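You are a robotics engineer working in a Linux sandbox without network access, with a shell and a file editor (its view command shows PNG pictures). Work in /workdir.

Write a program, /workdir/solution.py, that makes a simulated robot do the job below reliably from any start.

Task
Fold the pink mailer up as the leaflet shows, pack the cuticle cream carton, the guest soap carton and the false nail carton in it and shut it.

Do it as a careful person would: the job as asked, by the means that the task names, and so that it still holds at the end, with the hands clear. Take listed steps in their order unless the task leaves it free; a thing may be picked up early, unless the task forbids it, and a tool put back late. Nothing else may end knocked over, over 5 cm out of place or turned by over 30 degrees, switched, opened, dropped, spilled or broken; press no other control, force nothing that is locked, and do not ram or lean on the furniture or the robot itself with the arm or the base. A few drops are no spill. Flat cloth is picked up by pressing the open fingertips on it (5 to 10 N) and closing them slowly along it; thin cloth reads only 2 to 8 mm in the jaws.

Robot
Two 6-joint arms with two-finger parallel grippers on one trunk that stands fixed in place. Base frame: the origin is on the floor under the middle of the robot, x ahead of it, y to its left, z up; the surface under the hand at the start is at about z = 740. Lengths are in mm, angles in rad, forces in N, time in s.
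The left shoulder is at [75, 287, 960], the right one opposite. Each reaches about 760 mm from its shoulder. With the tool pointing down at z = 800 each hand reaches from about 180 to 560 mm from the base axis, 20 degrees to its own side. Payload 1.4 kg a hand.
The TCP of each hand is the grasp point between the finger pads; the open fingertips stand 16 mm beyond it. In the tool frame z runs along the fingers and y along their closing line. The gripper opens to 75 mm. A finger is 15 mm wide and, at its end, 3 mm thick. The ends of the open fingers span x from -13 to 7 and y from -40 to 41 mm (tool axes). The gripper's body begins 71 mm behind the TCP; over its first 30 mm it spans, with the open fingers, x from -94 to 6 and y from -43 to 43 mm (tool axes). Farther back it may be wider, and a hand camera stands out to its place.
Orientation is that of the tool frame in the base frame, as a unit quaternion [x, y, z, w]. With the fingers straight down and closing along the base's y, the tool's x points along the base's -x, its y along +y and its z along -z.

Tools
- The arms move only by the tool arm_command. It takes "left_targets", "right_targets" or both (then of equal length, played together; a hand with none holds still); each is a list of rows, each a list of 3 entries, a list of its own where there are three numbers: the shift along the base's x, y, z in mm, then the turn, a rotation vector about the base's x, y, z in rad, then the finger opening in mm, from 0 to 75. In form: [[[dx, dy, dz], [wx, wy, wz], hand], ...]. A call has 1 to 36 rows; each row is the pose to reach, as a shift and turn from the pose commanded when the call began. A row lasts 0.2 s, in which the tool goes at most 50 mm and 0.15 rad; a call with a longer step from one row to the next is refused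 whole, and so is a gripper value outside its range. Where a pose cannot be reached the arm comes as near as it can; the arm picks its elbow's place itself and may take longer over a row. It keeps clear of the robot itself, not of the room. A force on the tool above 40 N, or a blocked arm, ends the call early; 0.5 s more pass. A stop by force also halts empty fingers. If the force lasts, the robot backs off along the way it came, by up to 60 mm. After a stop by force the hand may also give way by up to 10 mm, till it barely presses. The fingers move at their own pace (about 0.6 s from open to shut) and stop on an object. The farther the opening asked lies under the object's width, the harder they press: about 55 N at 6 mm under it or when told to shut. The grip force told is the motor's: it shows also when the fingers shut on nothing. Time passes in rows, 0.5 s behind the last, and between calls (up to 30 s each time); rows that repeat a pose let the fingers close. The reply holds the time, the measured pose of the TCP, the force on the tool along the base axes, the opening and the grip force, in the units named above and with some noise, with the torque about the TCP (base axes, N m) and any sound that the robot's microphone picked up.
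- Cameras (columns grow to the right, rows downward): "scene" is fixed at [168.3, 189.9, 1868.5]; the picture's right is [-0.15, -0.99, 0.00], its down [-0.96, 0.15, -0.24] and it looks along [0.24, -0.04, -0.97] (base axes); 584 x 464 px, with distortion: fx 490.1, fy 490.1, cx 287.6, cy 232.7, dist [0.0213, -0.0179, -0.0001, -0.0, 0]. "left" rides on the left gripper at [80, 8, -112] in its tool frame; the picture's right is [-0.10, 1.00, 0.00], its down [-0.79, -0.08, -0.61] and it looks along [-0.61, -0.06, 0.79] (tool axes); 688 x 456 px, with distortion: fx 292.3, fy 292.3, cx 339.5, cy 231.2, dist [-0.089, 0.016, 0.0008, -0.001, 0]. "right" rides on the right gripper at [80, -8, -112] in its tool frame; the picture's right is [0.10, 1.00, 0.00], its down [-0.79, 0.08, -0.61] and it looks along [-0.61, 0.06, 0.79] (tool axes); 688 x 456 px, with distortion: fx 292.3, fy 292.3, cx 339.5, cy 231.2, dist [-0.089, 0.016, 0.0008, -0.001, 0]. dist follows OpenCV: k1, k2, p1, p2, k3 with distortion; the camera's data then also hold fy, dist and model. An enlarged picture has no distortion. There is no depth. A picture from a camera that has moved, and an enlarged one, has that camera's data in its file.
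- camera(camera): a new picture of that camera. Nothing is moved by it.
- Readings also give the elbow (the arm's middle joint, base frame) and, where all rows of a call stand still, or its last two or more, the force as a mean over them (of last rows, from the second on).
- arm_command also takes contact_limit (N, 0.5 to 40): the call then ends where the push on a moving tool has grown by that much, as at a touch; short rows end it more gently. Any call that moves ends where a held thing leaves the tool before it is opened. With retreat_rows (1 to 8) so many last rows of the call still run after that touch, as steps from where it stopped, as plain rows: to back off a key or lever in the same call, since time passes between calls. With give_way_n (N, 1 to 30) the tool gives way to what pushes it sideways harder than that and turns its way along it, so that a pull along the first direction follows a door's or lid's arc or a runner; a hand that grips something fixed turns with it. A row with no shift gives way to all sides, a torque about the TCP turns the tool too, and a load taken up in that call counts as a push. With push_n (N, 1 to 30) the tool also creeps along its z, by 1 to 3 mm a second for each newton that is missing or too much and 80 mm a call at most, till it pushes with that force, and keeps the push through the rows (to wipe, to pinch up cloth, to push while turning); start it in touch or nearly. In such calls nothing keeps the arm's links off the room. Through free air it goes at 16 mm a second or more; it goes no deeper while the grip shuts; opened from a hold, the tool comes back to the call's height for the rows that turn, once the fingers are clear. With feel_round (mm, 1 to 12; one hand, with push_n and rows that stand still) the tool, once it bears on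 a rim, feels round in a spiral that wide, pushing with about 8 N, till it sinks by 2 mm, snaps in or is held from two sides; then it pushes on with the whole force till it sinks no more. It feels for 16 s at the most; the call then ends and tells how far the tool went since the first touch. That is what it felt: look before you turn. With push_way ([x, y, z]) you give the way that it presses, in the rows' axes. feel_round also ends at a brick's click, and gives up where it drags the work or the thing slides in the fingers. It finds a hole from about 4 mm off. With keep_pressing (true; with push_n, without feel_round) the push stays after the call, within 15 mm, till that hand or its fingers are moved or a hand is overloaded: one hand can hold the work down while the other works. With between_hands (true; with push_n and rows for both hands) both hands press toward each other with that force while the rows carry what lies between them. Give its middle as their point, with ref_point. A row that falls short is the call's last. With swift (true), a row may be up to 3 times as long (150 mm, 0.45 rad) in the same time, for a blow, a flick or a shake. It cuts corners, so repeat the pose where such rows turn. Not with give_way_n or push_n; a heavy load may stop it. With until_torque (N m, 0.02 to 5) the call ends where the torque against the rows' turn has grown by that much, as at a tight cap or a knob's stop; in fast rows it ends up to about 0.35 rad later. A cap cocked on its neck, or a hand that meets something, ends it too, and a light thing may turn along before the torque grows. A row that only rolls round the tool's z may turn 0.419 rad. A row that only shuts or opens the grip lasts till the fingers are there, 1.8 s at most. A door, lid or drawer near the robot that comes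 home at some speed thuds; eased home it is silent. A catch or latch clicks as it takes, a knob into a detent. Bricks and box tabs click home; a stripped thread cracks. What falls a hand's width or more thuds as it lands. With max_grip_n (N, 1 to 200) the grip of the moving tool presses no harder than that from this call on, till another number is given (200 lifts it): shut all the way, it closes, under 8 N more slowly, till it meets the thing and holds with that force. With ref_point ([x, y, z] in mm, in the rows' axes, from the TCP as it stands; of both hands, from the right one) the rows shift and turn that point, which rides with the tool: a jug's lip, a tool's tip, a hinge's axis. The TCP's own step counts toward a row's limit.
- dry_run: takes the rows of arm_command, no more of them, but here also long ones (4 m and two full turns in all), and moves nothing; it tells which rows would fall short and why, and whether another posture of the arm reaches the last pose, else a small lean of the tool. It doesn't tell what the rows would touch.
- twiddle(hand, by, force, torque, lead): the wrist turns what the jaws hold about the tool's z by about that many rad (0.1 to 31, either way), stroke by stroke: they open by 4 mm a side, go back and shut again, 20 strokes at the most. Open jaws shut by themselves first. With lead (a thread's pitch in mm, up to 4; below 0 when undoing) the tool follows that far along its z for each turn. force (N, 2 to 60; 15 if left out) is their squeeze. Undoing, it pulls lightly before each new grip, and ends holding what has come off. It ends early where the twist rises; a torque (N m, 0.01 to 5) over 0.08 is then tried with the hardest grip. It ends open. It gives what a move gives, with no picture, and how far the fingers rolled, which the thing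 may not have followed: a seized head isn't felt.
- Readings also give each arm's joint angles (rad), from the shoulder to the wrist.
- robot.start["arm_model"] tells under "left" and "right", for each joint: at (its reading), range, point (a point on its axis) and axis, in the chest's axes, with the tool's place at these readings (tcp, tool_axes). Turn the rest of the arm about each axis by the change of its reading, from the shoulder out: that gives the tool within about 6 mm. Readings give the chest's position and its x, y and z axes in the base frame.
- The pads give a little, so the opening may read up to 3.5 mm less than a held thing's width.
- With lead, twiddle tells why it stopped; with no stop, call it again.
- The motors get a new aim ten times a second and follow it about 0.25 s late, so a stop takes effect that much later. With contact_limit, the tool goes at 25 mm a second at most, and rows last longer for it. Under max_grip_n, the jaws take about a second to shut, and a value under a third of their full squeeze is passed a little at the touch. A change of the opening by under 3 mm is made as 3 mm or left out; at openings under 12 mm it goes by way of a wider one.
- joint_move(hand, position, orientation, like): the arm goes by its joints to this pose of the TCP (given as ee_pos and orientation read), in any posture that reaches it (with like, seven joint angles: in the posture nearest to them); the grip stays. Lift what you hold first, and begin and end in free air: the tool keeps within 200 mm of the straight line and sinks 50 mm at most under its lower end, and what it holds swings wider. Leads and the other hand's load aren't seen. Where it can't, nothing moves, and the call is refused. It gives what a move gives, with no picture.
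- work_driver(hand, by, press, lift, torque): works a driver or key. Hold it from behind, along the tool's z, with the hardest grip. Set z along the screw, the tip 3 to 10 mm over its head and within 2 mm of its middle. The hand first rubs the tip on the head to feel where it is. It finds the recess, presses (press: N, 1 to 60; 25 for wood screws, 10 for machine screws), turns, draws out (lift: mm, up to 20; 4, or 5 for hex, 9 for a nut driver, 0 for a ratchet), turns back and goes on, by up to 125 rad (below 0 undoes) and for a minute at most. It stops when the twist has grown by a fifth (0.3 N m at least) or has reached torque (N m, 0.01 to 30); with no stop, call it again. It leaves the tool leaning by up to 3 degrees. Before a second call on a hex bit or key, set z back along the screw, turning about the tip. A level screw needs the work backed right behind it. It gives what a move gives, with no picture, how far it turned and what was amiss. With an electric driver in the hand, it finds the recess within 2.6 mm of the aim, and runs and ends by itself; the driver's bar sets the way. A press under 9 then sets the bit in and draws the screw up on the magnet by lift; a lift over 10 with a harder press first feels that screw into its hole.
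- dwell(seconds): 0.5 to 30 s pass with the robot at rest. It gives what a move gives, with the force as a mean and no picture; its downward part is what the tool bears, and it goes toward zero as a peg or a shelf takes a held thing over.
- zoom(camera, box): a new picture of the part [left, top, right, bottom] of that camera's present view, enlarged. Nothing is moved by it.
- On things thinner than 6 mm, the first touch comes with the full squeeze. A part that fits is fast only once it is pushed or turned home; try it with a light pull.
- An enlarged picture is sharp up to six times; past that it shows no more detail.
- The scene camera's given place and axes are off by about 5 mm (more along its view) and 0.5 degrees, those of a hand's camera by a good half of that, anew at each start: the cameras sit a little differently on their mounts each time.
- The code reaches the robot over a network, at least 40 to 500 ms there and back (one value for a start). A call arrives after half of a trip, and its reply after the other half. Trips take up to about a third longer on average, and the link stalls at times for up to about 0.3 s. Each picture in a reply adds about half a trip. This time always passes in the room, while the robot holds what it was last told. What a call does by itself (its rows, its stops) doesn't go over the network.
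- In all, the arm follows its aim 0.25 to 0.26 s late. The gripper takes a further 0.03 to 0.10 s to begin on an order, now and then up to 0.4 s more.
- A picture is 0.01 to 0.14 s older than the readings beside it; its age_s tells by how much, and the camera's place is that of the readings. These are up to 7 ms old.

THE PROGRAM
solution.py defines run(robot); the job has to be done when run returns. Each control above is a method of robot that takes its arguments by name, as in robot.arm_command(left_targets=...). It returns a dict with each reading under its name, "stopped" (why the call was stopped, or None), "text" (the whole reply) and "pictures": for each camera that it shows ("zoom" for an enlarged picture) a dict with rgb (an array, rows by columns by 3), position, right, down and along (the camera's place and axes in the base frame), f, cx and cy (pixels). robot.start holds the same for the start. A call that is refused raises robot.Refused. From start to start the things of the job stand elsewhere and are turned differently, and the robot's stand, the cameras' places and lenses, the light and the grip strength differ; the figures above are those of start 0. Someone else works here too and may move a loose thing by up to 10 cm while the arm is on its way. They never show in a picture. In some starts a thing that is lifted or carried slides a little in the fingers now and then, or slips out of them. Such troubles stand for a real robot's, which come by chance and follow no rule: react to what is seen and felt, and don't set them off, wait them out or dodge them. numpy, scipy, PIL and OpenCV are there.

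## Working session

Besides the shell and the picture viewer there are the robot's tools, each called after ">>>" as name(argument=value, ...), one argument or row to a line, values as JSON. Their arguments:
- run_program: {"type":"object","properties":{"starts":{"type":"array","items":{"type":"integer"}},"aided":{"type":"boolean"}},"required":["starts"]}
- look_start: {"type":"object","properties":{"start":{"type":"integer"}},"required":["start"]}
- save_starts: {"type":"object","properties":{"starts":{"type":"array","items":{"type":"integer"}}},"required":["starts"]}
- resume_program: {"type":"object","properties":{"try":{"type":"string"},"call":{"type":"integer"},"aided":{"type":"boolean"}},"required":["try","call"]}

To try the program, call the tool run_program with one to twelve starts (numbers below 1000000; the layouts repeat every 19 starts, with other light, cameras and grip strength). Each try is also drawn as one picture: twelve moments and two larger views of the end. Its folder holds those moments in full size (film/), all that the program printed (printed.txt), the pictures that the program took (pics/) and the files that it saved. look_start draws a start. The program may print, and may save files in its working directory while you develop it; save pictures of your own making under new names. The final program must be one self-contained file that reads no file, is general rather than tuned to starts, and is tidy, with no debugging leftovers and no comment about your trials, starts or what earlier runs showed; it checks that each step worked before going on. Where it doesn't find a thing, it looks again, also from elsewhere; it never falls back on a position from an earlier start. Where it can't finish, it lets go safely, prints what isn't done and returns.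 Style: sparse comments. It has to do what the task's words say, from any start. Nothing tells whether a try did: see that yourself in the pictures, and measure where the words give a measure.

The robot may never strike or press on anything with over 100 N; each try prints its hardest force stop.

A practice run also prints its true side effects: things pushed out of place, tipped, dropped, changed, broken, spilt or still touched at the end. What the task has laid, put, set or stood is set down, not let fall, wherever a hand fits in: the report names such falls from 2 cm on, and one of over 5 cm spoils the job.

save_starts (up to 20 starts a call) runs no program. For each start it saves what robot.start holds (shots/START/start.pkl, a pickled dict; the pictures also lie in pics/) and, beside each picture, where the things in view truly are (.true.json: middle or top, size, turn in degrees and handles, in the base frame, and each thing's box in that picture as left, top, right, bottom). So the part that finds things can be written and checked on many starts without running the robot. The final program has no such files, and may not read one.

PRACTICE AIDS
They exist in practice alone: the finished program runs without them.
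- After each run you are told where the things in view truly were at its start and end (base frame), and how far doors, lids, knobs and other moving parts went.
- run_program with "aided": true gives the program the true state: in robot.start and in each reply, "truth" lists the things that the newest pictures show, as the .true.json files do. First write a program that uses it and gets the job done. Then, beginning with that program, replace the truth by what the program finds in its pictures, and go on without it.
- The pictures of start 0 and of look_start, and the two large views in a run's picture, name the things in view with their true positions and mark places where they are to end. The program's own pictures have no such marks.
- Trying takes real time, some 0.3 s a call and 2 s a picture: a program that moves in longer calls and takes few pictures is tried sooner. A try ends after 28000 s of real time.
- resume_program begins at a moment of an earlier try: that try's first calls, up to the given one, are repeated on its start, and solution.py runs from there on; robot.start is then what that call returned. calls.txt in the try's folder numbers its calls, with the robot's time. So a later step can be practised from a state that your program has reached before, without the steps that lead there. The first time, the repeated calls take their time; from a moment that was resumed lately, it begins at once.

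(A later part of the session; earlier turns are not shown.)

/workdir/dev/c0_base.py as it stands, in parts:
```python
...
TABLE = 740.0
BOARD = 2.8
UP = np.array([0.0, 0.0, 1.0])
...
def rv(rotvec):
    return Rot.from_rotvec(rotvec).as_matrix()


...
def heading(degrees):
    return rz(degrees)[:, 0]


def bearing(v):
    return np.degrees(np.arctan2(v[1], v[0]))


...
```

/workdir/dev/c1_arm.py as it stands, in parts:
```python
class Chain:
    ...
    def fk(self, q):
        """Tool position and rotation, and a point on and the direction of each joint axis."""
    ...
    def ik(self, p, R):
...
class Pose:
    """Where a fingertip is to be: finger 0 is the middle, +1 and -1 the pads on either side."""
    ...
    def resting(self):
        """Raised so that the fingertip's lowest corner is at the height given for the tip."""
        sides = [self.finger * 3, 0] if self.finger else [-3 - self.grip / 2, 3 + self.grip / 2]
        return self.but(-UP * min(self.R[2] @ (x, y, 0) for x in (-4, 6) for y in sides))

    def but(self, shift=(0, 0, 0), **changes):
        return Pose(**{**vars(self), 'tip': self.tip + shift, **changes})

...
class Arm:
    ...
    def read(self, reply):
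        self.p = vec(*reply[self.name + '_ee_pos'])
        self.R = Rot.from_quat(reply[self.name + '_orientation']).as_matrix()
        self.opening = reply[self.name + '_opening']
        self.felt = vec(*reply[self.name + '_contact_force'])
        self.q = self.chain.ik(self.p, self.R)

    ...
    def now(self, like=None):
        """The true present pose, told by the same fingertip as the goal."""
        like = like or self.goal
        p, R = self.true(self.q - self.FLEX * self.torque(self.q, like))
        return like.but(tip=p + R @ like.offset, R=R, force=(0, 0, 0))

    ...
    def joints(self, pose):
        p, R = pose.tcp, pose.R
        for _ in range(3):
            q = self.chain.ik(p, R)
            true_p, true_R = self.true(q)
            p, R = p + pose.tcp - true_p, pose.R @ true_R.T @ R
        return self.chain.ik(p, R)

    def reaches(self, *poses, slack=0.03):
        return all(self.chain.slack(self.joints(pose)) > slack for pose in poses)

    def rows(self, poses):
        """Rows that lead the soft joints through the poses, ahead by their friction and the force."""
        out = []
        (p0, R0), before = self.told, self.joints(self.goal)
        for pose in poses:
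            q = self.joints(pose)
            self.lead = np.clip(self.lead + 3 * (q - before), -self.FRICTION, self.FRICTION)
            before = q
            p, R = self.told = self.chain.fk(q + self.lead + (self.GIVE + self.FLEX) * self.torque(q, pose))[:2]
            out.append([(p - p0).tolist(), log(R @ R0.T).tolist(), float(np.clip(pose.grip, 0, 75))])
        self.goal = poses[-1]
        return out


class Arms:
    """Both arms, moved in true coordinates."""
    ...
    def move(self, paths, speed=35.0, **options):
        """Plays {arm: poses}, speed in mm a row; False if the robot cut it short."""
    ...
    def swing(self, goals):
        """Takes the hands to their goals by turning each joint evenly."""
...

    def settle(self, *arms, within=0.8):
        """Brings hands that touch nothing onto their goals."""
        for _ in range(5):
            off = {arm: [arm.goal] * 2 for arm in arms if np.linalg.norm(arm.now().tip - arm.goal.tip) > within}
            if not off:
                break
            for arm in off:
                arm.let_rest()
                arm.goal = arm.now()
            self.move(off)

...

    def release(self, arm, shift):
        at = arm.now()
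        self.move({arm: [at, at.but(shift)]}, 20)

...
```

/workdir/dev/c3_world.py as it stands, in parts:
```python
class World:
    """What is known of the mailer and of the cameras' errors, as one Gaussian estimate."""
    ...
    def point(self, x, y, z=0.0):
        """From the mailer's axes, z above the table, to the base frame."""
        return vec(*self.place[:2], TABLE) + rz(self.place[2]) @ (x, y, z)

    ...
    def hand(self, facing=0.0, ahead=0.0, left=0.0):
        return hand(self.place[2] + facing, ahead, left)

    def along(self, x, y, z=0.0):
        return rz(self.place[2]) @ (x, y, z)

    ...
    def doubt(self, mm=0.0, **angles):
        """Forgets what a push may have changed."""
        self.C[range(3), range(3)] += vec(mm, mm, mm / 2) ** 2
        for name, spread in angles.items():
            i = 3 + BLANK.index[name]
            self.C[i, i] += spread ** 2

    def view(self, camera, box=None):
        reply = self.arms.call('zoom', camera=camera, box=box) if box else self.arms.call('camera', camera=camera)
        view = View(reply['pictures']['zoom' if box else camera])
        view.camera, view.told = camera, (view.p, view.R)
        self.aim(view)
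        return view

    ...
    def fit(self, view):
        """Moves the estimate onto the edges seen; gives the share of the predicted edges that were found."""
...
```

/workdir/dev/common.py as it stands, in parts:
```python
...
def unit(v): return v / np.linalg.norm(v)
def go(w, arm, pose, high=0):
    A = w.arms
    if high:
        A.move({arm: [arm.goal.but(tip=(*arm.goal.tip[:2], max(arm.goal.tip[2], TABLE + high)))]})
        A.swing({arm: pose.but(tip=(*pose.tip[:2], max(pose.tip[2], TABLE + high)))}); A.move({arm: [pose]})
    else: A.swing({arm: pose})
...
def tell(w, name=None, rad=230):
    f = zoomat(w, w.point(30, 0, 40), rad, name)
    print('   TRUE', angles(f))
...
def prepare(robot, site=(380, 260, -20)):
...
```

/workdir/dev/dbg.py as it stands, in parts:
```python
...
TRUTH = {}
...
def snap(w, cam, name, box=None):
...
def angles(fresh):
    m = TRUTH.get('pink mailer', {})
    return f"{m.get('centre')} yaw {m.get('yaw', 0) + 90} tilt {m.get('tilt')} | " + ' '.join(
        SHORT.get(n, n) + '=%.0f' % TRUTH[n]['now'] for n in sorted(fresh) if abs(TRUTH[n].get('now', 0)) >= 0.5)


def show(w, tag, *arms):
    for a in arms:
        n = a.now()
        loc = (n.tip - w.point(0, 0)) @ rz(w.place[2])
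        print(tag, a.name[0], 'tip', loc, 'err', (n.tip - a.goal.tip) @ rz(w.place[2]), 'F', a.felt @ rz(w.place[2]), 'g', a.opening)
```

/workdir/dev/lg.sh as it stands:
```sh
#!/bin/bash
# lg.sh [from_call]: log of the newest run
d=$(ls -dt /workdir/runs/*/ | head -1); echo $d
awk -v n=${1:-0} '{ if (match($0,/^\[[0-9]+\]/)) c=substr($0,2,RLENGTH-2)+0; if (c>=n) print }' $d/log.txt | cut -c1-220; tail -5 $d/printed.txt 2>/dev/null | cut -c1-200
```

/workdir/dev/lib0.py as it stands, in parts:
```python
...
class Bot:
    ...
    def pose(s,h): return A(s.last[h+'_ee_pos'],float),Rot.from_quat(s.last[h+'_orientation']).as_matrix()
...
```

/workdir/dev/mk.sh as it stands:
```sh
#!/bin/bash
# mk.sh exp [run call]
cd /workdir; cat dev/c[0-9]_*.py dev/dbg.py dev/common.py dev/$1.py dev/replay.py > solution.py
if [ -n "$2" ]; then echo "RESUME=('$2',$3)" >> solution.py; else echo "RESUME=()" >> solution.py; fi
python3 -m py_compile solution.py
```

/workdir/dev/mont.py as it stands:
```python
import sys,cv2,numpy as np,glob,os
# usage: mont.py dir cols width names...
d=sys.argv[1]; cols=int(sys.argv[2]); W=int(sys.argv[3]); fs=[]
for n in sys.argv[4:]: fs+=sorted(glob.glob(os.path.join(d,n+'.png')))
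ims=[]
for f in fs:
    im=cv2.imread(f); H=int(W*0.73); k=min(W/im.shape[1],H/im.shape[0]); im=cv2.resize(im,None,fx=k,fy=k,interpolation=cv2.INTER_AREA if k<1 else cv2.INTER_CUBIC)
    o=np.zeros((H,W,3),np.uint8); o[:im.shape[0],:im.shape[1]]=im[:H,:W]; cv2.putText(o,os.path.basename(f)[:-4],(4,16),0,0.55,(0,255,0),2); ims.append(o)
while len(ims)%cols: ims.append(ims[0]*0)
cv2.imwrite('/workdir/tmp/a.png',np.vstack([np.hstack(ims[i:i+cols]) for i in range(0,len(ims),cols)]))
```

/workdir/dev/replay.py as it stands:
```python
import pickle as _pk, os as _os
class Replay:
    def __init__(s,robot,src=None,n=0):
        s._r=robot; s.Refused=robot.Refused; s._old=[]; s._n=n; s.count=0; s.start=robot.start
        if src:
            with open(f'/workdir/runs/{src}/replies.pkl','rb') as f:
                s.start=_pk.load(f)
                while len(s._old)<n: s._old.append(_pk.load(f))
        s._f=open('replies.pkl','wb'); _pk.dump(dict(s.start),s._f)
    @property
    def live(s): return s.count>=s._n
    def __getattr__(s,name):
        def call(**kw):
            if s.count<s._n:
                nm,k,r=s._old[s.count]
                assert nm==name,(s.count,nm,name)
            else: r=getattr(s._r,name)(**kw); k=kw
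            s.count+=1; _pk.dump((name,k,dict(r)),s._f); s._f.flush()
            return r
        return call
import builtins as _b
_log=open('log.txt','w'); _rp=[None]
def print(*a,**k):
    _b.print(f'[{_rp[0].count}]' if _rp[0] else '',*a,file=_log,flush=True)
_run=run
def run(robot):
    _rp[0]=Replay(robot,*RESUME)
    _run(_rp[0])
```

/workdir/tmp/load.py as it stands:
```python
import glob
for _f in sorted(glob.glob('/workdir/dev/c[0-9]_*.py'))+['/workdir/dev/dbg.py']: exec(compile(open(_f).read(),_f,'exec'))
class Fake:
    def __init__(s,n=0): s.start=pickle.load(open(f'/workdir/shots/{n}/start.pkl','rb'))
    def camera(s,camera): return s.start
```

```bash
cd /workdir && python3 - <<'E'
s=open('dev/c1_arm.py').read()
a=s.index("    def settle("); b=s.index("    def release(")
s=s[:a]+'''    def settle(self, arm, within=1.0):
        """Brings a hand that touches nothing onto its goal."""
        for _ in range(3):
            self.move({arm: [arm.goal] * 2})
            if np.linalg.norm(arm.now().tip - arm.goal.tip) < within:
                break
            arm.told = arm.chain.fk(arm.chain.ik(*arm.told) - 0.7 * (arm.joints(arm.goal) - arm.q))[:2]

    def press(self, arm, pose, newtons):
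        """Sets the fingertips down where the pose says and presses; gives the height they found."""
        self.move({arm: [pose.but(UP * 10)]})
        self.settle(arm)
        self.move({arm: [pose.but(UP * 2), pose.but(force=-UP * 3)]}, 6)
        for _ in range(3):
            sink = arm.now().tip[2] - arm.goal.tip[2]
            if abs(sink) < 0.8:
                break
            self.move({arm: [arm.goal.but(UP * sink)]})
        if newtons != 3:
            self.move({arm: [arm.goal.but(force=-UP * newtons)]})
        return arm.goal.tip[2] - pose.tip[2]

'''+s[b:]
open('dev/c1_new.txt','w').write(s)
s=open('dev/dbg.py').read()
s=s.replace("'=%.0f' % TRUTH[n]['now']","'=%.1f' % TRUTH[n]['now']")
open('dev/dbg.py','w').write(s)
E
cp dev/c1_new.txt dev/c1_arm.py; rm dev/c1_new.txt
cat > dev/e10.py <<'E'
def arc(w, panel, edge, inward, at, bends, push, lift):
    path = []
    for share in (0.01, 0.04, 0.12, 0.25, 0.4, 0.6, 0.8, 1):
        b = {k: (v * share if k in ('back', 'front') or k.startswith('outer') else v * min(1, share * 2.5)) for k, v in bends.items()}
        p = w.on(panel, *edge, **b)
        path.append(at.but(tip=p + lift, force=(w.on(panel, *np.add(edge, inward), **b) - p) * push))
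    return path
def run(robot):
    A, w, L, R = prepare(robot, (305, 260, 0))
    hold = Pose(w.point(-10, -35, BOARD), w.hand(90, 30, -10), 0).resting()
    go(w, R, hold.but(UP * 40)); print('h', A.press(R, hold, 16)); show(w, 'hold', R)
    edge = (270.5, -35); n = w.along(-1, 0)
    on = Pose(w.point(*edge) - n * 5, w.hand(90, 0, 4), 75, -1).resting()
    go(w, L, on.but(UP * 60), 120); A.move({L: [L.goal]}); w.doubt(4); print('fit', w.fit(w.view('left'))); L.goal = L.now()
    n = w.along(-1, 0); on = Pose(w.point(*edge) - n * 5, w.hand(90, 0, 4), 75, -1).resting()
    print('h', A.press(L, on, 3)); show(w, 'on', L)
    lift = UP * (L.goal.tip[2] - TABLE - BOARD / 2); push = 5
    at = L.goal.but(tip=w.on('flap', *edge) + lift, force=n * push)
    path = arc(w, 'flap', edge, (-1, 0), at, dict(back=40, lid=13, flap=4), push, lift)
    A.move({L: [at.but(UP * -1)] * 2 + [at] + path}, 30); show(w, 'high', L); tell(w, 's2')
    A.release(L, UP * 30); tell(w, 's3')
E
dev/mk.sh e10
```

```text
(no output)
```

>>> run_program(
  starts=[0],
  aided=true,
)

```text
start 0: the program crashed; ended at 152 s after 94 calls; force stops 0; side effects: gift is still touched; picture: runs/021_start0/film.png
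truly, at the start (base frame, mm): pink mailer middle [381.0, 204.0, 741.0], turned -89.0 degrees; cuticle cream carton middle [433.0, -132.0, 753.0], turned 134.0 degrees; pink mailer top [385.0, 204.0, 743.0], turned -89.0 degrees; guest soap carton middle [389.0, -173.0, 752.0], turned 134.0 degrees; false nail carton middle [344.0, -216.0, 752.0], turned 134.0 degrees; gift tray middle [389.0, -173.0, 746.0], turned 134.0 degrees; pink mailer right front ear middle [301.0, 95.0, 741.0], turned to -0.0 degrees (shut 90.0, open 0.0); pink mailer right inner wall middle [384.0, 15.0, 741.0], turned to -0.0 degrees (shut 90.0, open 0.0); pink mailer front wall middle [299.0, 202.0, 741.0], turned to 0.0 degrees (shut 90.0, open 0.0); pink mailer right outer wall middle [383.0, 84.0, 741.0], turned to -0.0 degrees (shut 90.0, open 0.0); pink mailer right wall top middle [383.0, 49.0, 741.0], turned to -0.0 degrees (shut 90.0, open 0.0); pink mailer right back ear middle [464.0, 97.0, 741.0], turned to 0.0 degrees (shut 90.0, open 0.0); pink mailer left front ear middle [298.0, 310.0, 741.0], turned to -0.0 degrees (shut 90.0, open 0.0); pink mailer back wall middle [464.0, 205.0, 741.0], turned to -0.0 degrees (shut 90.0, open 0.0); pink mailer left outer wall middle [379.0, 324.0, 741.0], turned to -0.0 degrees (shut 90.0, open 0.0); pink mailer left wall top middle [379.0, 358.0, 741.0], turned to -0.0 degrees (shut 90.0, open 0.0)
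truly, at the end (base frame, mm): pink mailer middle [311.0, 254.0, 741.0], turned -92.0 degrees; cuticle cream carton middle [433.0, -132.0, 753.0], turned 134.0 degrees; pink mailer top [315.0, 253.0, 743.0], turned -92.0 degrees; guest soap carton middle [389.0, -173.0, 752.0], turned 134.0 degrees; false nail carton middle [344.0, -216.0, 752.0], turned 134.0 degrees; pink mailer right outer wall middle [307.0, 134.0, 742.0], turned to 0.0 degrees (shut 90.0, open 0.0); pink mailer front wall middle [228.0, 256.0, 742.0], turned to 0.0 degrees (shut 90.0, open 0.0); pink mailer right front ear middle [226.0, 148.0, 742.0], turned to 0.0 degrees (shut 90.0, open 0.0); pink mailer right wall top middle [306.0, 99.0, 742.0], turned to -0.0 degrees (shut 90.0, open 0.0); pink mailer back wall middle [394.0, 251.0, 742.0], turned to 0.0 degrees (shut 90.0, open 0.0); pink mailer right back ear middle [389.0, 144.0, 742.0], turned to 0.0 degrees (shut 90.0, open 0.0); pink mailer right inner wall middle [305.0, 65.0, 742.0], turned to 0.0 degrees (shut 90.0, open 0.0); pink mailer left front ear middle [232.0, 363.0, 742.0], turned to 0.0 degrees (shut 90.0, open 0.0); pink mailer left outer wall middle [314.0, 373.0, 742.0], turned to 0.0 degrees (shut 90.0, open 0.0); pink mailer right lid wing middle [472.0, 149.0, 742.0], turned to 0.0 degrees (shut 90.0, open 0.0); pink mailer left back ear middle [395.0, 359.0, 742.0], turned to 0.0 degrees (shut 90.0, open 0.0)
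truly, parts that move: pink mailer right front ear turns from 90 (shut) to 0 (open) degrees: -0 at the start, -0 to -0 on the way, 0 at the end; pink mailer right inner wall turns from 90 (shut) to 0 (open) degrees: -0 at the start, -0 to -0 on the way, 0 at the end; pink mailer front wall turns from 90 (shut) to 0 (open) degrees: 0 at the start, 0 to 0 on the way, 0 at the end; pink mailer right outer wall turns from 90 (shut) to 0 (open) degrees: -0 at the start, -0 to -0 on the way, 0 at the end; pink mailer right wall top turns from 90 (shut) to 0 (open) degrees: -0 at the start, -0 to -0 on the way, -0 at the end; pink mailer right back ear turns from 90 (shut) to 0 (open) degrees: 0 at the start, 0 to 0 on the way, 0 at the end; pink mailer left front ear turns from 90 (shut) to 0 (open) degrees: -0 at the start, -0 to -0 on the way, 0 at the end; pink mailer back wall turns from 90 (shut) to 0 (open) degrees: -0 at the start, -0 to -0 on the way, 0 at the end
Traceback (most recent call last):
  File "solution.py", line 794, in run
    _run(_rp[0])
    ~~~~^^^^^^^^
  File "solution.py", line 759, in run
    go(w, L, on.but(UP * 60), 120); A.move({L: [L.goal]}); w.doubt(4); print('fit', w.fit(w.view('left'))); L.goal = L.now()
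    ~~^^^^^^^^^^^^^^^^^^^^^^^^^^^^
  File "solution.py", line 690, in go
    A.swing({arm: pose.but(tip=(*pose.tip[:2], max(pose.tip[2], TABLE + high)))}); A.move({arm: [pose]})
    ~~~~~~~^^^^^^^^^^^^^^^^^^^^^^^^^^^^^^^^^^^^^^^^^^^^^^^^^^^^^^^^^^^^^^^^^^^^^^
  File "solution.py", line 266, in swing
    return self.move(paths, 45)
           ~~~~~~~~~^^^^^^^^^^^
  File "solution.py", line 244, in move
    raise Failed(f'the {arm.name} hand cannot reach {pose.tip.round()}')
<run_path>.Failed: the left hand cannot reach [582. 210. 860.]
```

```bash
cd /workdir && dev/lg.sh; python3 dev/mont.py $(ls -dt runs/*/ | head -1) 3 500 's?'
```

```text
/workdir/runs/021_start0/
[40]    flat at 0.73 [382.7 206.5   1.3]
[51]    flat at 0.76 [342.7 232.1  -0.2]
[65]    flat at 0.75 [312.1 254.8  -1.3]
[84] prepared
[93] h -3.9008362787877786
[93] hold r tip [-12.4 -40.2   1.9] err [-2.4 -5.2 -0.4] F [-3.8 -5.1 26.3] g 0.0
    return self.move(paths, 45)
           ~~~~~~~~~^^^^^^^^^^^
  File "solution.py", line 244, in move
    raise Failed(f'the {arm.name} hand cannot reach {pose.tip.round()}')
<run_path>.Failed: the left hand cannot reach [582. 210. 860.]Traceback (most recent call last):
  File "/workdir/dev/mont.py", line 10, in <module>
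    cv2.imwrite('/workdir/tmp/a.png',np.vstack([np.hstack(ims[i:i+cols]) for i in range(0,len(ims),cols)]))
                                     ~~~~~~~~~^^^^^^^^^^^^^^^^^^^^^^^^^^^^^^^^^^^^^^^^^^^^^^^^^^^^^^^^^^^^
    return _nx.concatenate(arrs, 0, dtype=dtype, casting=casting)
           ~~~~~~~~~~~~~~~^^^^^^^^^^^^^^^^^^^^^^^^^^^^^^^^^^^^^^^
ValueError: need at least one array to concatenate
```

```bash
cd /workdir && sed -i 's/go(w, L, on.but(UP \* 60), 120)/go(w, L, on.but(UP * 50))/' dev/e10.py && dev/mk.sh e10 021_start0 93
```

```text
(no output)
```

>>> resume_program(
  try="021_start0",
  call=93,
  aided=true,
)

```text
start 0: the program crashed; ended at 172 s after 12 calls; force stops 0; side effects: gift is still touched; picture: runs/022_start0/film.png
truly, at the start (base frame, mm): pink mailer middle [381.0, 204.0, 741.0], turned -89.0 degrees; cuticle cream carton middle [433.0, -132.0, 753.0], turned 134.0 degrees; pink mailer top [385.0, 204.0, 743.0], turned -89.0 degrees; guest soap carton middle [389.0, -173.0, 752.0], turned 134.0 degrees; false nail carton middle [344.0, -216.0, 752.0], turned 134.0 degrees; gift tray middle [389.0, -173.0, 746.0], turned 134.0 degrees; pink mailer right front ear middle [301.0, 95.0, 741.0], turned to -0.0 degrees (shut 90.0, open 0.0); pink mailer right inner wall middle [384.0, 15.0, 741.0], turned to -0.0 degrees (shut 90.0, open 0.0); pink mailer front wall middle [299.0, 202.0, 741.0], turned to 0.0 degrees (shut 90.0, open 0.0); pink mailer right outer wall middle [383.0, 84.0, 741.0], turned to -0.0 degrees (shut 90.0, open 0.0); pink mailer right wall top middle [383.0, 49.0, 741.0], turned to -0.0 degrees (shut 90.0, open 0.0); pink mailer right back ear middle [464.0, 97.0, 741.0], turned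 to 0.0 degrees (shut 90.0, open 0.0); pink mailer left front ear middle [298.0, 310.0, 741.0], turned to -0.0 degrees (shut 90.0, open 0.0); pink mailer back wall middle [464.0, 205.0, 741.0], turned to -0.0 degrees (shut 90.0, open 0.0); pink mailer left outer wall middle [379.0, 324.0, 741.0], turned to -0.0 degrees (shut 90.0, open 0.0); pink mailer left wall top middle [379.0, 358.0, 741.0], turned to -0.0 degrees (shut 90.0, open 0.0)
truly, at the end (base frame, mm): pink mailer middle [311.0, 254.0, 741.0], turned -92.0 degrees; cuticle cream carton middle [433.0, -132.0, 753.0], turned 134.0 degrees; pink mailer top [315.0, 254.0, 743.0], turned -92.0 degrees; guest soap carton middle [389.0, -173.0, 752.0], turned 134.0 degrees; false nail carton middle [344.0, -216.0, 752.0], turned 134.0 degrees; pink mailer right outer wall middle [307.0, 134.0, 742.0], turned to 0.0 degrees (shut 90.0, open 0.0); pink mailer front wall middle [228.0, 256.0, 742.0], turned to 0.0 degrees (shut 90.0, open 0.0); pink mailer right front ear middle [226.0, 149.0, 742.0], turned to 0.0 degrees (shut 90.0, open 0.0); pink mailer right wall top middle [306.0, 99.0, 742.0], turned to -0.0 degrees (shut 90.0, open 0.0); pink mailer back wall middle [394.0, 251.0, 741.0], turned to -0.0 degrees (shut 90.0, open 0.0); pink mailer right back ear middle [389.0, 144.0, 742.0], turned to 0.0 degrees (shut 90.0, open 0.0); pink mailer right inner wall middle [305.0, 65.0, 742.0], turned to -0.0 degrees (shut 90.0, open 0.0); pink mailer left front ear middle [232.0, 364.0, 742.0], turned to 0.0 degrees (shut 90.0, open 0.0); pink mailer left outer wall middle [314.0, 374.0, 742.0], turned to 0.0 degrees (shut 90.0, open 0.0); pink mailer right lid wing middle [472.0, 149.0, 742.0], turned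 to 0.0 degrees (shut 90.0, open 0.0); pink mailer left back ear middle [395.0, 359.0, 742.0], turned to 0.0 degrees (shut 90.0, open 0.0)
truly, parts that move: pink mailer right front ear turns from 90 (shut) to 0 (open) degrees: -0 at the start, -0 to -0 on the way, 0 at the end; pink mailer right inner wall turns from 90 (shut) to 0 (open) degrees: -0 at the start, -0 to -0 on the way, -0 at the end; pink mailer front wall turns from 90 (shut) to 0 (open) degrees: 0 at the start, 0 to 0 on the way, 0 at the end; pink mailer right outer wall turns from 90 (shut) to 0 (open) degrees: -0 at the start, -0 to -0 on the way, 0 at the end; pink mailer right wall top turns from 90 (shut) to 0 (open) degrees: -0 at the start, -0 to -0 on the way, -0 at the end; pink mailer right back ear turns from 90 (shut) to 0 (open) degrees: 0 at the start, 0 to 0 on the way, 0 at the end; pink mailer left front ear turns from 90 (shut) to 0 (open) degrees: -0 at the start, -0 to -0 on the way, 0 at the end; pink mailer back wall turns from 90 (shut) to 0 (open) degrees: -0 at the start, -0 to -0 on the way, -0 at the end
Traceback (most recent call last):
  File "solution.py", line 794, in run
    _run(_rp[0])
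    ~~~~^^^^^^^^
  File "solution.py", line 766, in run
    A.release(L, UP * 30); tell(w, 's3')
    ~~~~~~~~~^^^^^^^^^^^^
  File "solution.py", line 292, in release
    self.move({arm: [at, at.but(shift)]}, 20)
    ~~~~~~~~~^^^^^^^^^^^^^^^^^^^^^^^^^^^^^^^^
  File "solution.py", line 244, in move
    raise Failed(f'the {arm.name} hand cannot reach {pose.tip.round()}')
<run_path>.Failed: the left hand cannot reach [486. 215. 940.]
```

```bash
cd /workdir && dev/lg.sh 93; python3 dev/mont.py $(ls -dt runs/*/ | head -1) 3 500 's?'
```

```text
/workdir/runs/022_start0/
[93] h -3.9008362787877786
[93] hold r tip [-12.4 -40.2   1.9] err [-2.4 -5.2 -0.4] F [-3.8 -5.1 26.3] g 0.0
[96] fit 0.46887966804979253
[102] h 3.477391757540886
[102] on l tip [275.1 -33.1   3.4] err [-0.4  1.9 -0.3] F [ 1.2  0.  -0.6] g 74.9
[103] high l tip [179.6 -34.9 169.8] err [-10.9   0.1  -1.2] F [4.6 0.5 0.4] g 74.9
[105]    TRUE [311.0, 254.0, 741.0] yaw -2.0 tilt 0 | 
    self.move({arm: [at, at.but(shift)]}, 20)
    ~~~~~~~~~^^^^^^^^^^^^^^^^^^^^^^^^^^^^^^^^
  File "solution.py", line 244, in move
    raise Failed(f'the {arm.name} hand cannot reach {pose.tip.round()}')
<run_path>.Failed: the left hand cannot reach [486. 215. 940.]
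```

```bash
cd /workdir && cat > tmp/r1.py <<'E'
exec(open('tmp/load.py').read())
A=Arms(Fake(0)); w=World(A); L,R=A.left,A.right
print(np.degrees(L.chain.limits).round())
for lean in (-30,-20,-10,0,10,20,30,45,60):
    out=[]
    for z in (0,60,120,160,200,240):
        ok=[r for r in range(60,800,5) if L.reaches(Pose((60+r,300,740+z),hand(0,lean),0))]
        out.append('%d-%d'%(ok[0],ok[-1]) if ok else '-')
    print(lean,out)
E
python3 tmp/r1.py
```

```text
[[-173.  148.]
 [ -97.  109.]
 [ -57.   83.]
 [-171.    5.]
 [ -88.   88.]
 [-118.  118.]]
-30 ['60-345', '60-320', '60-275', '60-220', '-', '-']
-20 ['60-395', '60-375', '60-335', '60-295', '60-215', '-']
-10 ['60-440', '60-430', '60-400', '60-370', '60-315', '-']
0 ['85-480', '60-475', '60-460', '60-435', '60-400', '105-345']
10 ['125-525', '70-520', '60-500', '60-485', '60-465', '85-435']
20 ['175-570', '120-565', '60-550', '60-535', '60-515', '70-490']
30 ['220-615', '185-610', '65-595', '60-585', '60-565', '65-545']
45 ['285-680', '270-675', '145-665', '125-655', '100-640', '100-620']
60 ['350-725', '335-730', '315-725', '255-715', '175-705', '145-695']
```

```bash
cd /workdir && python3 - <<'E'
s=open('dev/c1_arm.py').read()
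a=s.index("    def press("); b=s.index("    def release(")
s=s[:a]+'''    def press(self, arm, pose, newtons=7):
        """Sets the fingertips down where the pose says and presses; gives the height they found."""
        self.move({arm: [pose.but(UP * 10)]})
        self.settle(arm)
        self.move({arm: [pose.but(UP * 2), pose.but(force=-UP * 7)]}, 6)
        for _ in range(4):
            sink = arm.now().tip[2] - arm.goal.tip[2] if arm.felt[2] > 5 else -2.5
            if abs(sink) < 1.2:
                break
            self.move({arm: [arm.goal.but(UP * sink)]})
        if newtons != 7:
            self.move({arm: [arm.goal.but(force=-UP * newtons)]})
        return arm.now().tip[2] - pose.tip[2]

'''+s[b:]
s=s.replace('''    def rows(self, poses):''','''    def leaned(self, pose):
        """The pose with the fingers swung outward as far as it takes to reach it."""
        axis = np.cross(heading(bearing(pose.tip - self.chain.foot)), UP)
        for lean in range(0, 65, 4):
            tried = pose.but(R=rv(axis * np.radians(lean)) @ pose.R)
            if self.reaches(tried, slack=0.06):
                return tried
        return pose

    def rows(self, poses):''')
s=s.replace("self.move({arm: [at, at.but(shift)]}, 20)","self.move({arm: [at, arm.leaned(at.but(shift))]}, 20)")
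open('dev/c1_arm.py','w').write(s)
s=open('dev/common.py').read()
s=s.replace("A.move({arm: [arm.goal.but(tip=(*arm.goal.tip[:2], max(arm.goal.tip[2], TABLE + high)))]})","A.move({arm: [arm.leaned(arm.goal.but(tip=(*arm.goal.tip[:2], max(arm.goal.tip[2], TABLE + high))))]})")
s=s.replace("A.swing({arm: pose.but(tip=(*pose.tip[:2], max(pose.tip[2], TABLE + high)))})","A.swing({arm: arm.leaned(pose.but(tip=(*pose.tip[:2], max(pose.tip[2], TABLE + high))))})")
open('dev/common.py','w').write(s)
s=open('dev/e10.py').read()
a=s.index("    print('h', A.press(L, on, 3))")
s=s[:a]+'''    print('h', A.press(L, on)); show(w, 'on', L)
    lift = UP * (L.now().tip[2] - TABLE - BOARD / 2); push = 5
    at = L.goal.but(tip=w.on('flap', *edge) + lift, force=n * push)
    path = arc(w, 'flap', edge, (-1, 0), at, dict(back=40, lid=13, flap=4), push, lift)
    A.move({L: [at.but(force=n * 8 - UP * 3)] * 3}); show(w, 'edge', L)
    A.move({L: [at.but(force=n * 7 - UP * 1), at] + path}, 30); show(w, 'high', L); tell(w, 's2')
    A.release(L, UP * 30); tell(w, 's3')
'''
open('dev/e10.py','w').write(s)
E
dev/mk.sh e10
```

```text
(no output)
```

>>> run_program(
  starts=[0],
  aided=true,
)

```text
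start 0: the program ran to its end; ended at 167 s after 103 calls; force stops 0; side effects: gift is still touched; picture: runs/023_start0/film.png
truly, at the start (base frame, mm): pink mailer middle [381.0, 204.0, 741.0], turned -89.0 degrees; cuticle cream carton middle [433.0, -132.0, 753.0], turned 134.0 degrees; pink mailer top [385.0, 204.0, 743.0], turned -89.0 degrees; guest soap carton middle [389.0, -173.0, 752.0], turned 134.0 degrees; false nail carton middle [344.0, -216.0, 752.0], turned 134.0 degrees; gift tray middle [389.0, -173.0, 746.0], turned 134.0 degrees; pink mailer right front ear middle [301.0, 95.0, 741.0], turned to -0.0 degrees (shut 90.0, open 0.0); pink mailer right inner wall middle [384.0, 15.0, 741.0], turned to -0.0 degrees (shut 90.0, open 0.0); pink mailer front wall middle [299.0, 202.0, 741.0], turned to 0.0 degrees (shut 90.0, open 0.0); pink mailer right outer wall middle [383.0, 84.0, 741.0], turned to -0.0 degrees (shut 90.0, open 0.0); pink mailer right wall top middle [383.0, 49.0, 741.0], turned to -0.0 degrees (shut 90.0, open 0.0); pink mailer right back ear middle [464.0, 97.0, 741.0], turned to 0.0 degrees (shut 90.0, open 0.0); pink mailer left front ear middle [298.0, 310.0, 741.0], turned to -0.0 degrees (shut 90.0, open 0.0); pink mailer back wall middle [464.0, 205.0, 741.0], turned to -0.0 degrees (shut 90.0, open 0.0); pink mailer left outer wall middle [379.0, 324.0, 741.0], turned to -0.0 degrees (shut 90.0, open 0.0); pink mailer left wall top middle [379.0, 358.0, 741.0], turned to -0.0 degrees (shut 90.0, open 0.0)
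truly, at the end (base frame, mm): pink mailer middle [307.0, 257.0, 741.0], turned -92.0 degrees; cuticle cream carton middle [433.0, -132.0, 753.0], turned 134.0 degrees; pink mailer top [310.0, 257.0, 743.0], turned -92.0 degrees; guest soap carton middle [389.0, -173.0, 752.0], turned 134.0 degrees; false nail carton middle [344.0, -216.0, 752.0], turned 134.0 degrees; pink mailer right outer wall middle [302.0, 137.0, 742.0], turned to 0.0 degrees (shut 90.0, open 0.0); pink mailer front wall middle [224.0, 260.0, 742.0], turned to 0.0 degrees (shut 90.0, open 0.0); pink mailer right front ear middle [221.0, 153.0, 742.0], turned to 0.0 degrees (shut 90.0, open 0.0); pink mailer right wall top middle [301.0, 103.0, 742.0], turned to -0.0 degrees (shut 90.0, open 0.0); pink mailer right back ear middle [384.0, 147.0, 742.0], turned to 0.0 degrees (shut 90.0, open 0.0); pink mailer back wall middle [390.0, 254.0, 741.0], turned to -0.0 degrees (shut 90.0, open 0.0); pink mailer right inner wall middle [300.0, 69.0, 742.0], turned to -0.0 degrees (shut 90.0, open 0.0); pink mailer left front ear middle [229.0, 368.0, 742.0], turned to 0.0 degrees (shut 90.0, open 0.0); pink mailer left outer wall middle [311.0, 377.0, 741.0], turned to -0.0 degrees (shut 90.0, open 0.0); pink mailer right lid wing middle [467.0, 151.0, 742.0], turned to 0.0 degrees (shut 90.0, open 0.0); pink mailer left back ear middle [392.0, 362.0, 742.0], turned to 0.0 degrees (shut 90.0, open 0.0)
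truly, parts that move: pink mailer right front ear turns from 90 (shut) to 0 (open) degrees: -0 at the start, -0 to -0 on the way, 0 at the end; pink mailer right inner wall turns from 90 (shut) to 0 (open) degrees: -0 at the start, -0 to -0 on the way, -0 at the end; pink mailer front wall turns from 90 (shut) to 0 (open) degrees: 0 at the start, 0 to 0 on the way, 0 at the end; pink mailer right outer wall turns from 90 (shut) to 0 (open) degrees: -0 at the start, -0 to -0 on the way, 0 at the end; pink mailer right wall top turns from 90 (shut) to 0 (open) degrees: -0 at the start, -0 to -0 on the way, -0 at the end; pink mailer right back ear turns from 90 (shut) to 0 (open) degrees: 0 at the start, 0 to 0 on the way, 0 at the end; pink mailer left front ear turns from 90 (shut) to 0 (open) degrees: -0 at the start, -0 to -0 on the way, 0 at the end; pink mailer back wall turns from 90 (shut) to 0 (open) degrees: -0 at the start, -0 to -0 on the way, -0 at the end
```

```bash
cd /workdir && dev/lg.sh; python3 dev/mont.py $(ls -dt runs/*/ | head -1) 3 500 's?'
```

```text
/workdir/runs/023_start0/
[36]    flat at 0.75 [343.1 228.9  -0.2]
[46]    flat at 0.75 [312.3 249.7  -1.4]
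[58]    flat at 0.72 [307.9 257.4  -1.6]
[77] prepared
[85] h -5.394111343347504
[85] hold r tip [-12.7 -40.4   0.9] err [-2.7 -5.4 -2.2] F [-1.9 -5.  26.4] g 0.0
[88] fit 0.47186147186147187
[97] h -0.7312922140083629
[97] on l tip [273.6 -32.2  -0.5] err [-1.9  2.8  4.6] F [ 2.1  1.5 12.4] g 74.9
[98] edge l tip [269.7 -33.4   0.1] err [-0.8  1.6  0.6] F [11.   0.8 -0.2] g 74.9
[99] high l tip [178.3 -33.  165.2] err [-12.2   2.   -1.5] F [ 4.4 -0.2  0.2] g 74.9
[101]    TRUE [306.0, 257.0, 741.0] yaw -2.0 tilt 0 | 
[103]    TRUE [307.0, 257.0, 741.0] yaw -2.0 tilt 0 | 
```

```bash
cd /workdir && python3 - <<'E'
s=open('dev/e10.py').read()
a=s.index("    A.move({L: [at.but(force=n * 7")
s=s[:a]+'''    def close(tag):
        f = snap(w, 'left', tag, [195, 240, 315, 320]); show(w, tag, L); print(angles(f))
    snap(w, 'left', 'full')
    close('c0')
    A.move({L: [at.but(force=n * 7 - UP * 1), at]}); close('c1')
    for i, dz in enumerate((1, 2, 3.5, 5, 8, 12)):
        A.move({L: [at.but(UP * dz)]}); close(f'c{i + 2}')
'''
open('dev/e12.py','w').write(s)
E
dev/mk.sh e12 023_start0 98
```

```text
(no output)
```

>>> resume_program(
  try="023_start0",
  call=98,
  aided=true,
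)

```text
start 0: the program ran to its end; ended at 174 s after 16 calls; force stops 0; side effects: gift is still touched; gift flap is still touched; picture: runs/024_start0/film.png
truly, at the start (base frame, mm): pink mailer middle [381.0, 204.0, 741.0], turned -89.0 degrees; cuticle cream carton middle [433.0, -132.0, 753.0], turned 134.0 degrees; pink mailer top [385.0, 204.0, 743.0], turned -89.0 degrees; guest soap carton middle [389.0, -173.0, 752.0], turned 134.0 degrees; false nail carton middle [344.0, -216.0, 752.0], turned 134.0 degrees; gift tray middle [389.0, -173.0, 746.0], turned 134.0 degrees; pink mailer right front ear middle [301.0, 95.0, 741.0], turned to -0.0 degrees (shut 90.0, open 0.0); pink mailer right inner wall middle [384.0, 15.0, 741.0], turned to -0.0 degrees (shut 90.0, open 0.0); pink mailer front wall middle [299.0, 202.0, 741.0], turned to 0.0 degrees (shut 90.0, open 0.0); pink mailer right outer wall middle [383.0, 84.0, 741.0], turned to -0.0 degrees (shut 90.0, open 0.0); pink mailer right wall top middle [383.0, 49.0, 741.0], turned to -0.0 degrees (shut 90.0, open 0.0); pink mailer right back ear middle [464.0, 97.0, 741.0], turned to 0.0 degrees (shut 90.0, open 0.0); pink mailer left front ear middle [298.0, 310.0, 741.0], turned to -0.0 degrees (shut 90.0, open 0.0); pink mailer back wall middle [464.0, 205.0, 741.0], turned to -0.0 degrees (shut 90.0, open 0.0); pink mailer left outer wall middle [379.0, 324.0, 741.0], turned to -0.0 degrees (shut 90.0, open 0.0); pink mailer left wall top middle [379.0, 358.0, 741.0], turned to -0.0 degrees (shut 90.0, open 0.0)
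truly, at the end (base frame, mm): pink mailer middle [306.0, 257.0, 741.0], turned -92.0 degrees; cuticle cream carton middle [433.0, -132.0, 753.0], turned 134.0 degrees; pink mailer top [310.0, 257.0, 743.0], turned -92.0 degrees; guest soap carton middle [389.0, -173.0, 752.0], turned 134.0 degrees; false nail carton middle [344.0, -216.0, 752.0], turned 134.0 degrees; pink mailer tuck flap middle [548.0, 248.0, 754.0], turned to -0.0 degrees (shut 90.0, open 0.0); pink mailer right outer wall middle [302.0, 137.0, 741.0], turned to 0.0 degrees (shut 90.0, open 0.0); pink mailer lid middle [471.0, 251.0, 748.0], turned to 2.1 degrees (shut 90.0, open 0.0); pink mailer front wall middle [224.0, 260.0, 742.0], turned to 0.0 degrees (shut 90.0, open 0.0); pink mailer right front ear middle [221.0, 153.0, 742.0], turned to 0.0 degrees (shut 90.0, open 0.0); pink mailer right lid wing middle [467.0, 151.0, 748.0], turned to 0.0 degrees (shut 90.0, open 0.0); pink mailer right wall top middle [301.0, 103.0, 742.0], turned to -0.0 degrees (shut 90.0, open 0.0); pink mailer right back ear middle [384.0, 147.0, 743.0], turned to 0.0 degrees (shut 90.0, open 0.0); pink mailer back wall middle [390.0, 254.0, 743.0], turned to 2.2 degrees (shut 90.0, open 0.0); pink mailer right inner wall middle [299.0, 69.0, 742.0], turned to -0.0 degrees (shut 90.0, open 0.0); pink mailer left lid wing middle [474.0, 351.0, 748.0], turned to 0.0 degrees (shut 90.0, open 0.0)
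truly, parts that move: pink mailer right front ear turns from 90 (shut) to 0 (open) degrees: -0 at the start, -0 to -0 on the way, 0 at the end; pink mailer right inner wall turns from 90 (shut) to 0 (open) degrees: -0 at the start, -0 to -0 on the way, -0 at the end; pink mailer front wall turns from 90 (shut) to 0 (open) degrees: 0 at the start, 0 to 0 on the way, 0 at the end; pink mailer right outer wall turns from 90 (shut) to 0 (open) degrees: -0 at the start, -0 to -0 on the way, 0 at the end; pink mailer right wall top turns from 90 (shut) to 0 (open) degrees: -0 at the start, -0 to -0 on the way, -0 at the end; pink mailer right back ear turns from 90 (shut) to 0 (open) degrees: 0 at the start, 0 to 0 on the way, 0 at the end; pink mailer left front ear turns from 90 (shut) to 0 (open) degrees: -0 at the start, -0 to -0 on the way, 0 at the end; pink mailer back wall turns from 90 (shut) to 0 (open) degrees: -0 at the start, -0 to 2.2 on the way, 2.2 at the end
```

```bash
cd /workdir && dev/lg.sh 98; python3 dev/mont.py $(ls -dt runs/*/ | head -1) 3 500 full 'c?'
```

```text
/workdir/runs/024_start0/
[98] edge l tip [269.7 -33.4   0.1] err [-0.8  1.6  0.6] F [11.   0.8 -0.2] g 74.9
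[100] c0 l tip [269.7 -33.4   0.1] err [-0.8  1.6  0.6] F [11.   0.8 -0.2] g 74.9
[100] [306.0, 257.0, 741.0] yaw -2.0 tilt 0 | 
[102] c1 l tip [269.5 -33.5   1.7] err [-1.   1.5  2.2] F [ 2.8  0.8 -1.5] g 74.9
[102] [306.0, 257.0, 741.0] yaw -2.0 tilt 0 | lid=0.5
[104] c2 l tip [269.5 -33.7   3.6] err [-1.   1.3  3.1] F [ 2.6  1.  -0.3] g 74.9
[104] [306.0, 257.0, 741.0] yaw -2.0 tilt 0 | back=0.9 lid=0.8
[106] c3 l tip [269.1 -33.8   6.5] err [-1.4  1.2  5. ] F [ 0.6  1.9 -1.5] g 74.9
[106] [306.0, 257.0, 741.0] yaw -2.0 tilt 0 | back=1.3 lid=1.2
[108] c4 l tip [269.1 -33.9   7. ] err [-1.4  1.1  4. ] F [ 1.2  1.3 -1.8] g 74.9
[108] [306.0, 257.0, 741.0] yaw -2.0 tilt 0 | back=1.4 lid=1.3
[110] c5 l tip [269.1 -33.9   7.5] err [-1.4  1.1  3. ] F [ 2.2  2.2 -1.2] g 74.9
[110] [306.0, 257.0, 741.0] yaw -2.0 tilt 0 | back=1.4 lid=1.3
[112] c6 l tip [269.1 -33.8   9.6] err [-1.4  1.2  2.1] F [ 9.6  1.1 -2.5] g 74.9
[112] [306.0, 257.0, 741.0] yaw -2.0 tilt 0 | back=1.7 lid=1.6
[114] c7 l tip [269.1 -34.2  13.3] err [-1.4  0.8  1.8] F [ 3.6  0.9 -1.6] g 74.9
[114] [306.0, 257.0, 741.0] yaw -2.0 tilt 0 | back=2.2 lid=2.1
```

View /workdir/tmp/a.png

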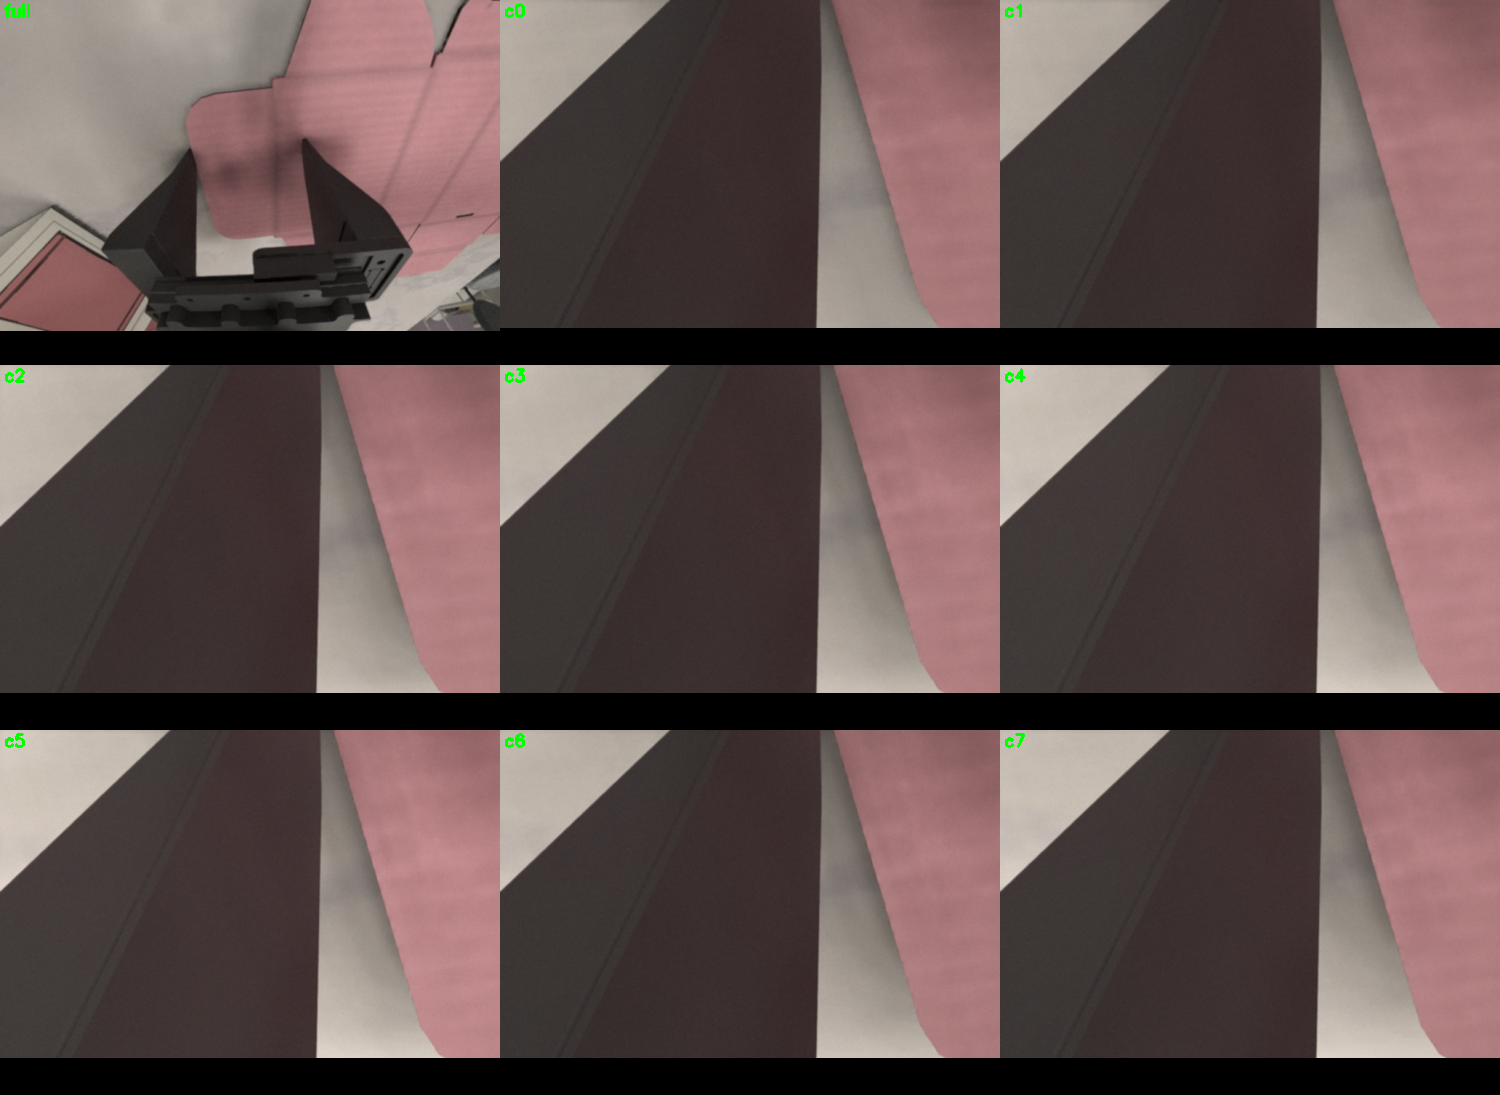

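```bash
cd /workdir && cat >> dev/e12.py <<'E'
    for i, b in enumerate((4, 7, 10, 14, 18, 24, 30, 36, 42)):
        k = dict(back=b, lid=min(b, 15), flap=min(b / 3, 5)); p = w.on('flap', *edge, **k); ch = unit(w.point(51.5, -35, 1.4) - p)
        A.move({L: [at.but(tip=p + lift, force=ch * 4.5)]}, 8)
        f = snap(w, 'left', f'd{i}', [222, 170, 312, 230]); show(w, str(b), L); print(angles(f))
    A.release(L, UP * 30); tell(w, 's3')
E
dev/mk.sh e12 024_start0 114
```

```text
(no output)
```

>>> resume_program(
  try="024_start0",
  call=114,
  aided=true,
)

```text
start 0: the program ran to its end; ended at 196 s after 21 calls; force stops 0; side effects: gift is still touched; picture: runs/025_start0/film.png
truly, at the start (base frame, mm): pink mailer middle [381.0, 204.0, 741.0], turned -89.0 degrees; cuticle cream carton middle [433.0, -132.0, 753.0], turned 134.0 degrees; pink mailer top [385.0, 204.0, 743.0], turned -89.0 degrees; guest soap carton middle [389.0, -173.0, 752.0], turned 134.0 degrees; false nail carton middle [344.0, -216.0, 752.0], turned 134.0 degrees; gift tray middle [389.0, -173.0, 746.0], turned 134.0 degrees; pink mailer right front ear middle [301.0, 95.0, 741.0], turned to -0.0 degrees (shut 90.0, open 0.0); pink mailer right inner wall middle [384.0, 15.0, 741.0], turned to -0.0 degrees (shut 90.0, open 0.0); pink mailer front wall middle [299.0, 202.0, 741.0], turned to 0.0 degrees (shut 90.0, open 0.0); pink mailer right outer wall middle [383.0, 84.0, 741.0], turned to -0.0 degrees (shut 90.0, open 0.0); pink mailer right wall top middle [383.0, 49.0, 741.0], turned to -0.0 degrees (shut 90.0, open 0.0); pink mailer right back ear middle [464.0, 97.0, 741.0], turned to 0.0 degrees (shut 90.0, open 0.0); pink mailer left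 front ear middle [298.0, 310.0, 741.0], turned to -0.0 degrees (shut 90.0, open 0.0); pink mailer back wall middle [464.0, 205.0, 741.0], turned to -0.0 degrees (shut 90.0, open 0.0); pink mailer left outer wall middle [379.0, 324.0, 741.0], turned to -0.0 degrees (shut 90.0, open 0.0); pink mailer left wall top middle [379.0, 358.0, 741.0], turned to -0.0 degrees (shut 90.0, open 0.0)
truly, at the end (base frame, mm): pink mailer middle [307.0, 258.0, 741.0], turned -92.0 degrees; cuticle cream carton middle [433.0, -132.0, 753.0], turned 134.0 degrees; pink mailer top [311.0, 257.0, 743.0], turned -92.0 degrees; guest soap carton middle [389.0, -173.0, 752.0], turned 134.0 degrees; false nail carton middle [344.0, -216.0, 752.0], turned 134.0 degrees; pink mailer right outer wall middle [302.0, 138.0, 742.0], turned to 0.0 degrees (shut 90.0, open 0.0); pink mailer front wall middle [224.0, 261.0, 742.0], turned to 0.1 degrees (shut 90.0, open 0.0); pink mailer right front ear middle [221.0, 153.0, 742.0], turned to 0.0 degrees (shut 90.0, open 0.0); pink mailer right wall top middle [301.0, 103.0, 742.0], turned to -0.0 degrees (shut 90.0, open 0.0); pink mailer right back ear middle [384.0, 147.0, 742.0], turned to 0.0 degrees (shut 90.0, open 0.0); pink mailer back wall middle [390.0, 255.0, 742.0], turned to 0.9 degrees (shut 90.0, open 0.0); pink mailer right inner wall middle [300.0, 69.0, 742.0], turned to -0.0 degrees (shut 90.0, open 0.0); pink mailer left front ear middle [229.0, 368.0, 742.0], turned to 0.0 degrees (shut 90.0, open 0.0); pink mailer left outer wall middle [311.0, 378.0, 742.0], turned to 0.0 degrees (shut 90.0, open 0.0); pink mailer right lid wing middle [467.0, 151.0, 742.0], turned to -0.0 degrees (shut 90.0, open 0.0); pink mailer left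 back ear middle [392.0, 362.0, 742.0], turned to 0.0 degrees (shut 90.0, open 0.0)
truly, parts that move: pink mailer right front ear turns from 90 (shut) to 0 (open) degrees: -0 at the start, -0 to -0 on the way, 0 at the end; pink mailer right inner wall turns from 90 (shut) to 0 (open) degrees: -0 at the start, -0 to -0 on the way, -0 at the end; pink mailer front wall turns from 90 (shut) to 0 (open) degrees: 0 at the start, 0 to 0.1 on the way, 0.1 at the end; pink mailer right outer wall turns from 90 (shut) to 0 (open) degrees: -0 at the start, -0 to -0 on the way, 0 at the end; pink mailer right wall top turns from 90 (shut) to 0 (open) degrees: -0 at the start, -0 to -0 on the way, -0 at the end; pink mailer right back ear turns from 90 (shut) to 0 (open) degrees: 0 at the start, 0 to 0 on the way, 0 at the end; pink mailer left front ear turns from 90 (shut) to 0 (open) degrees: -0 at the start, -0 to -0 on the way, 0 at the end; pink mailer back wall turns from 90 (shut) to 0 (open) degrees: -0 at the start, -0 to 14.2 on the way, 0.9 at the end
```

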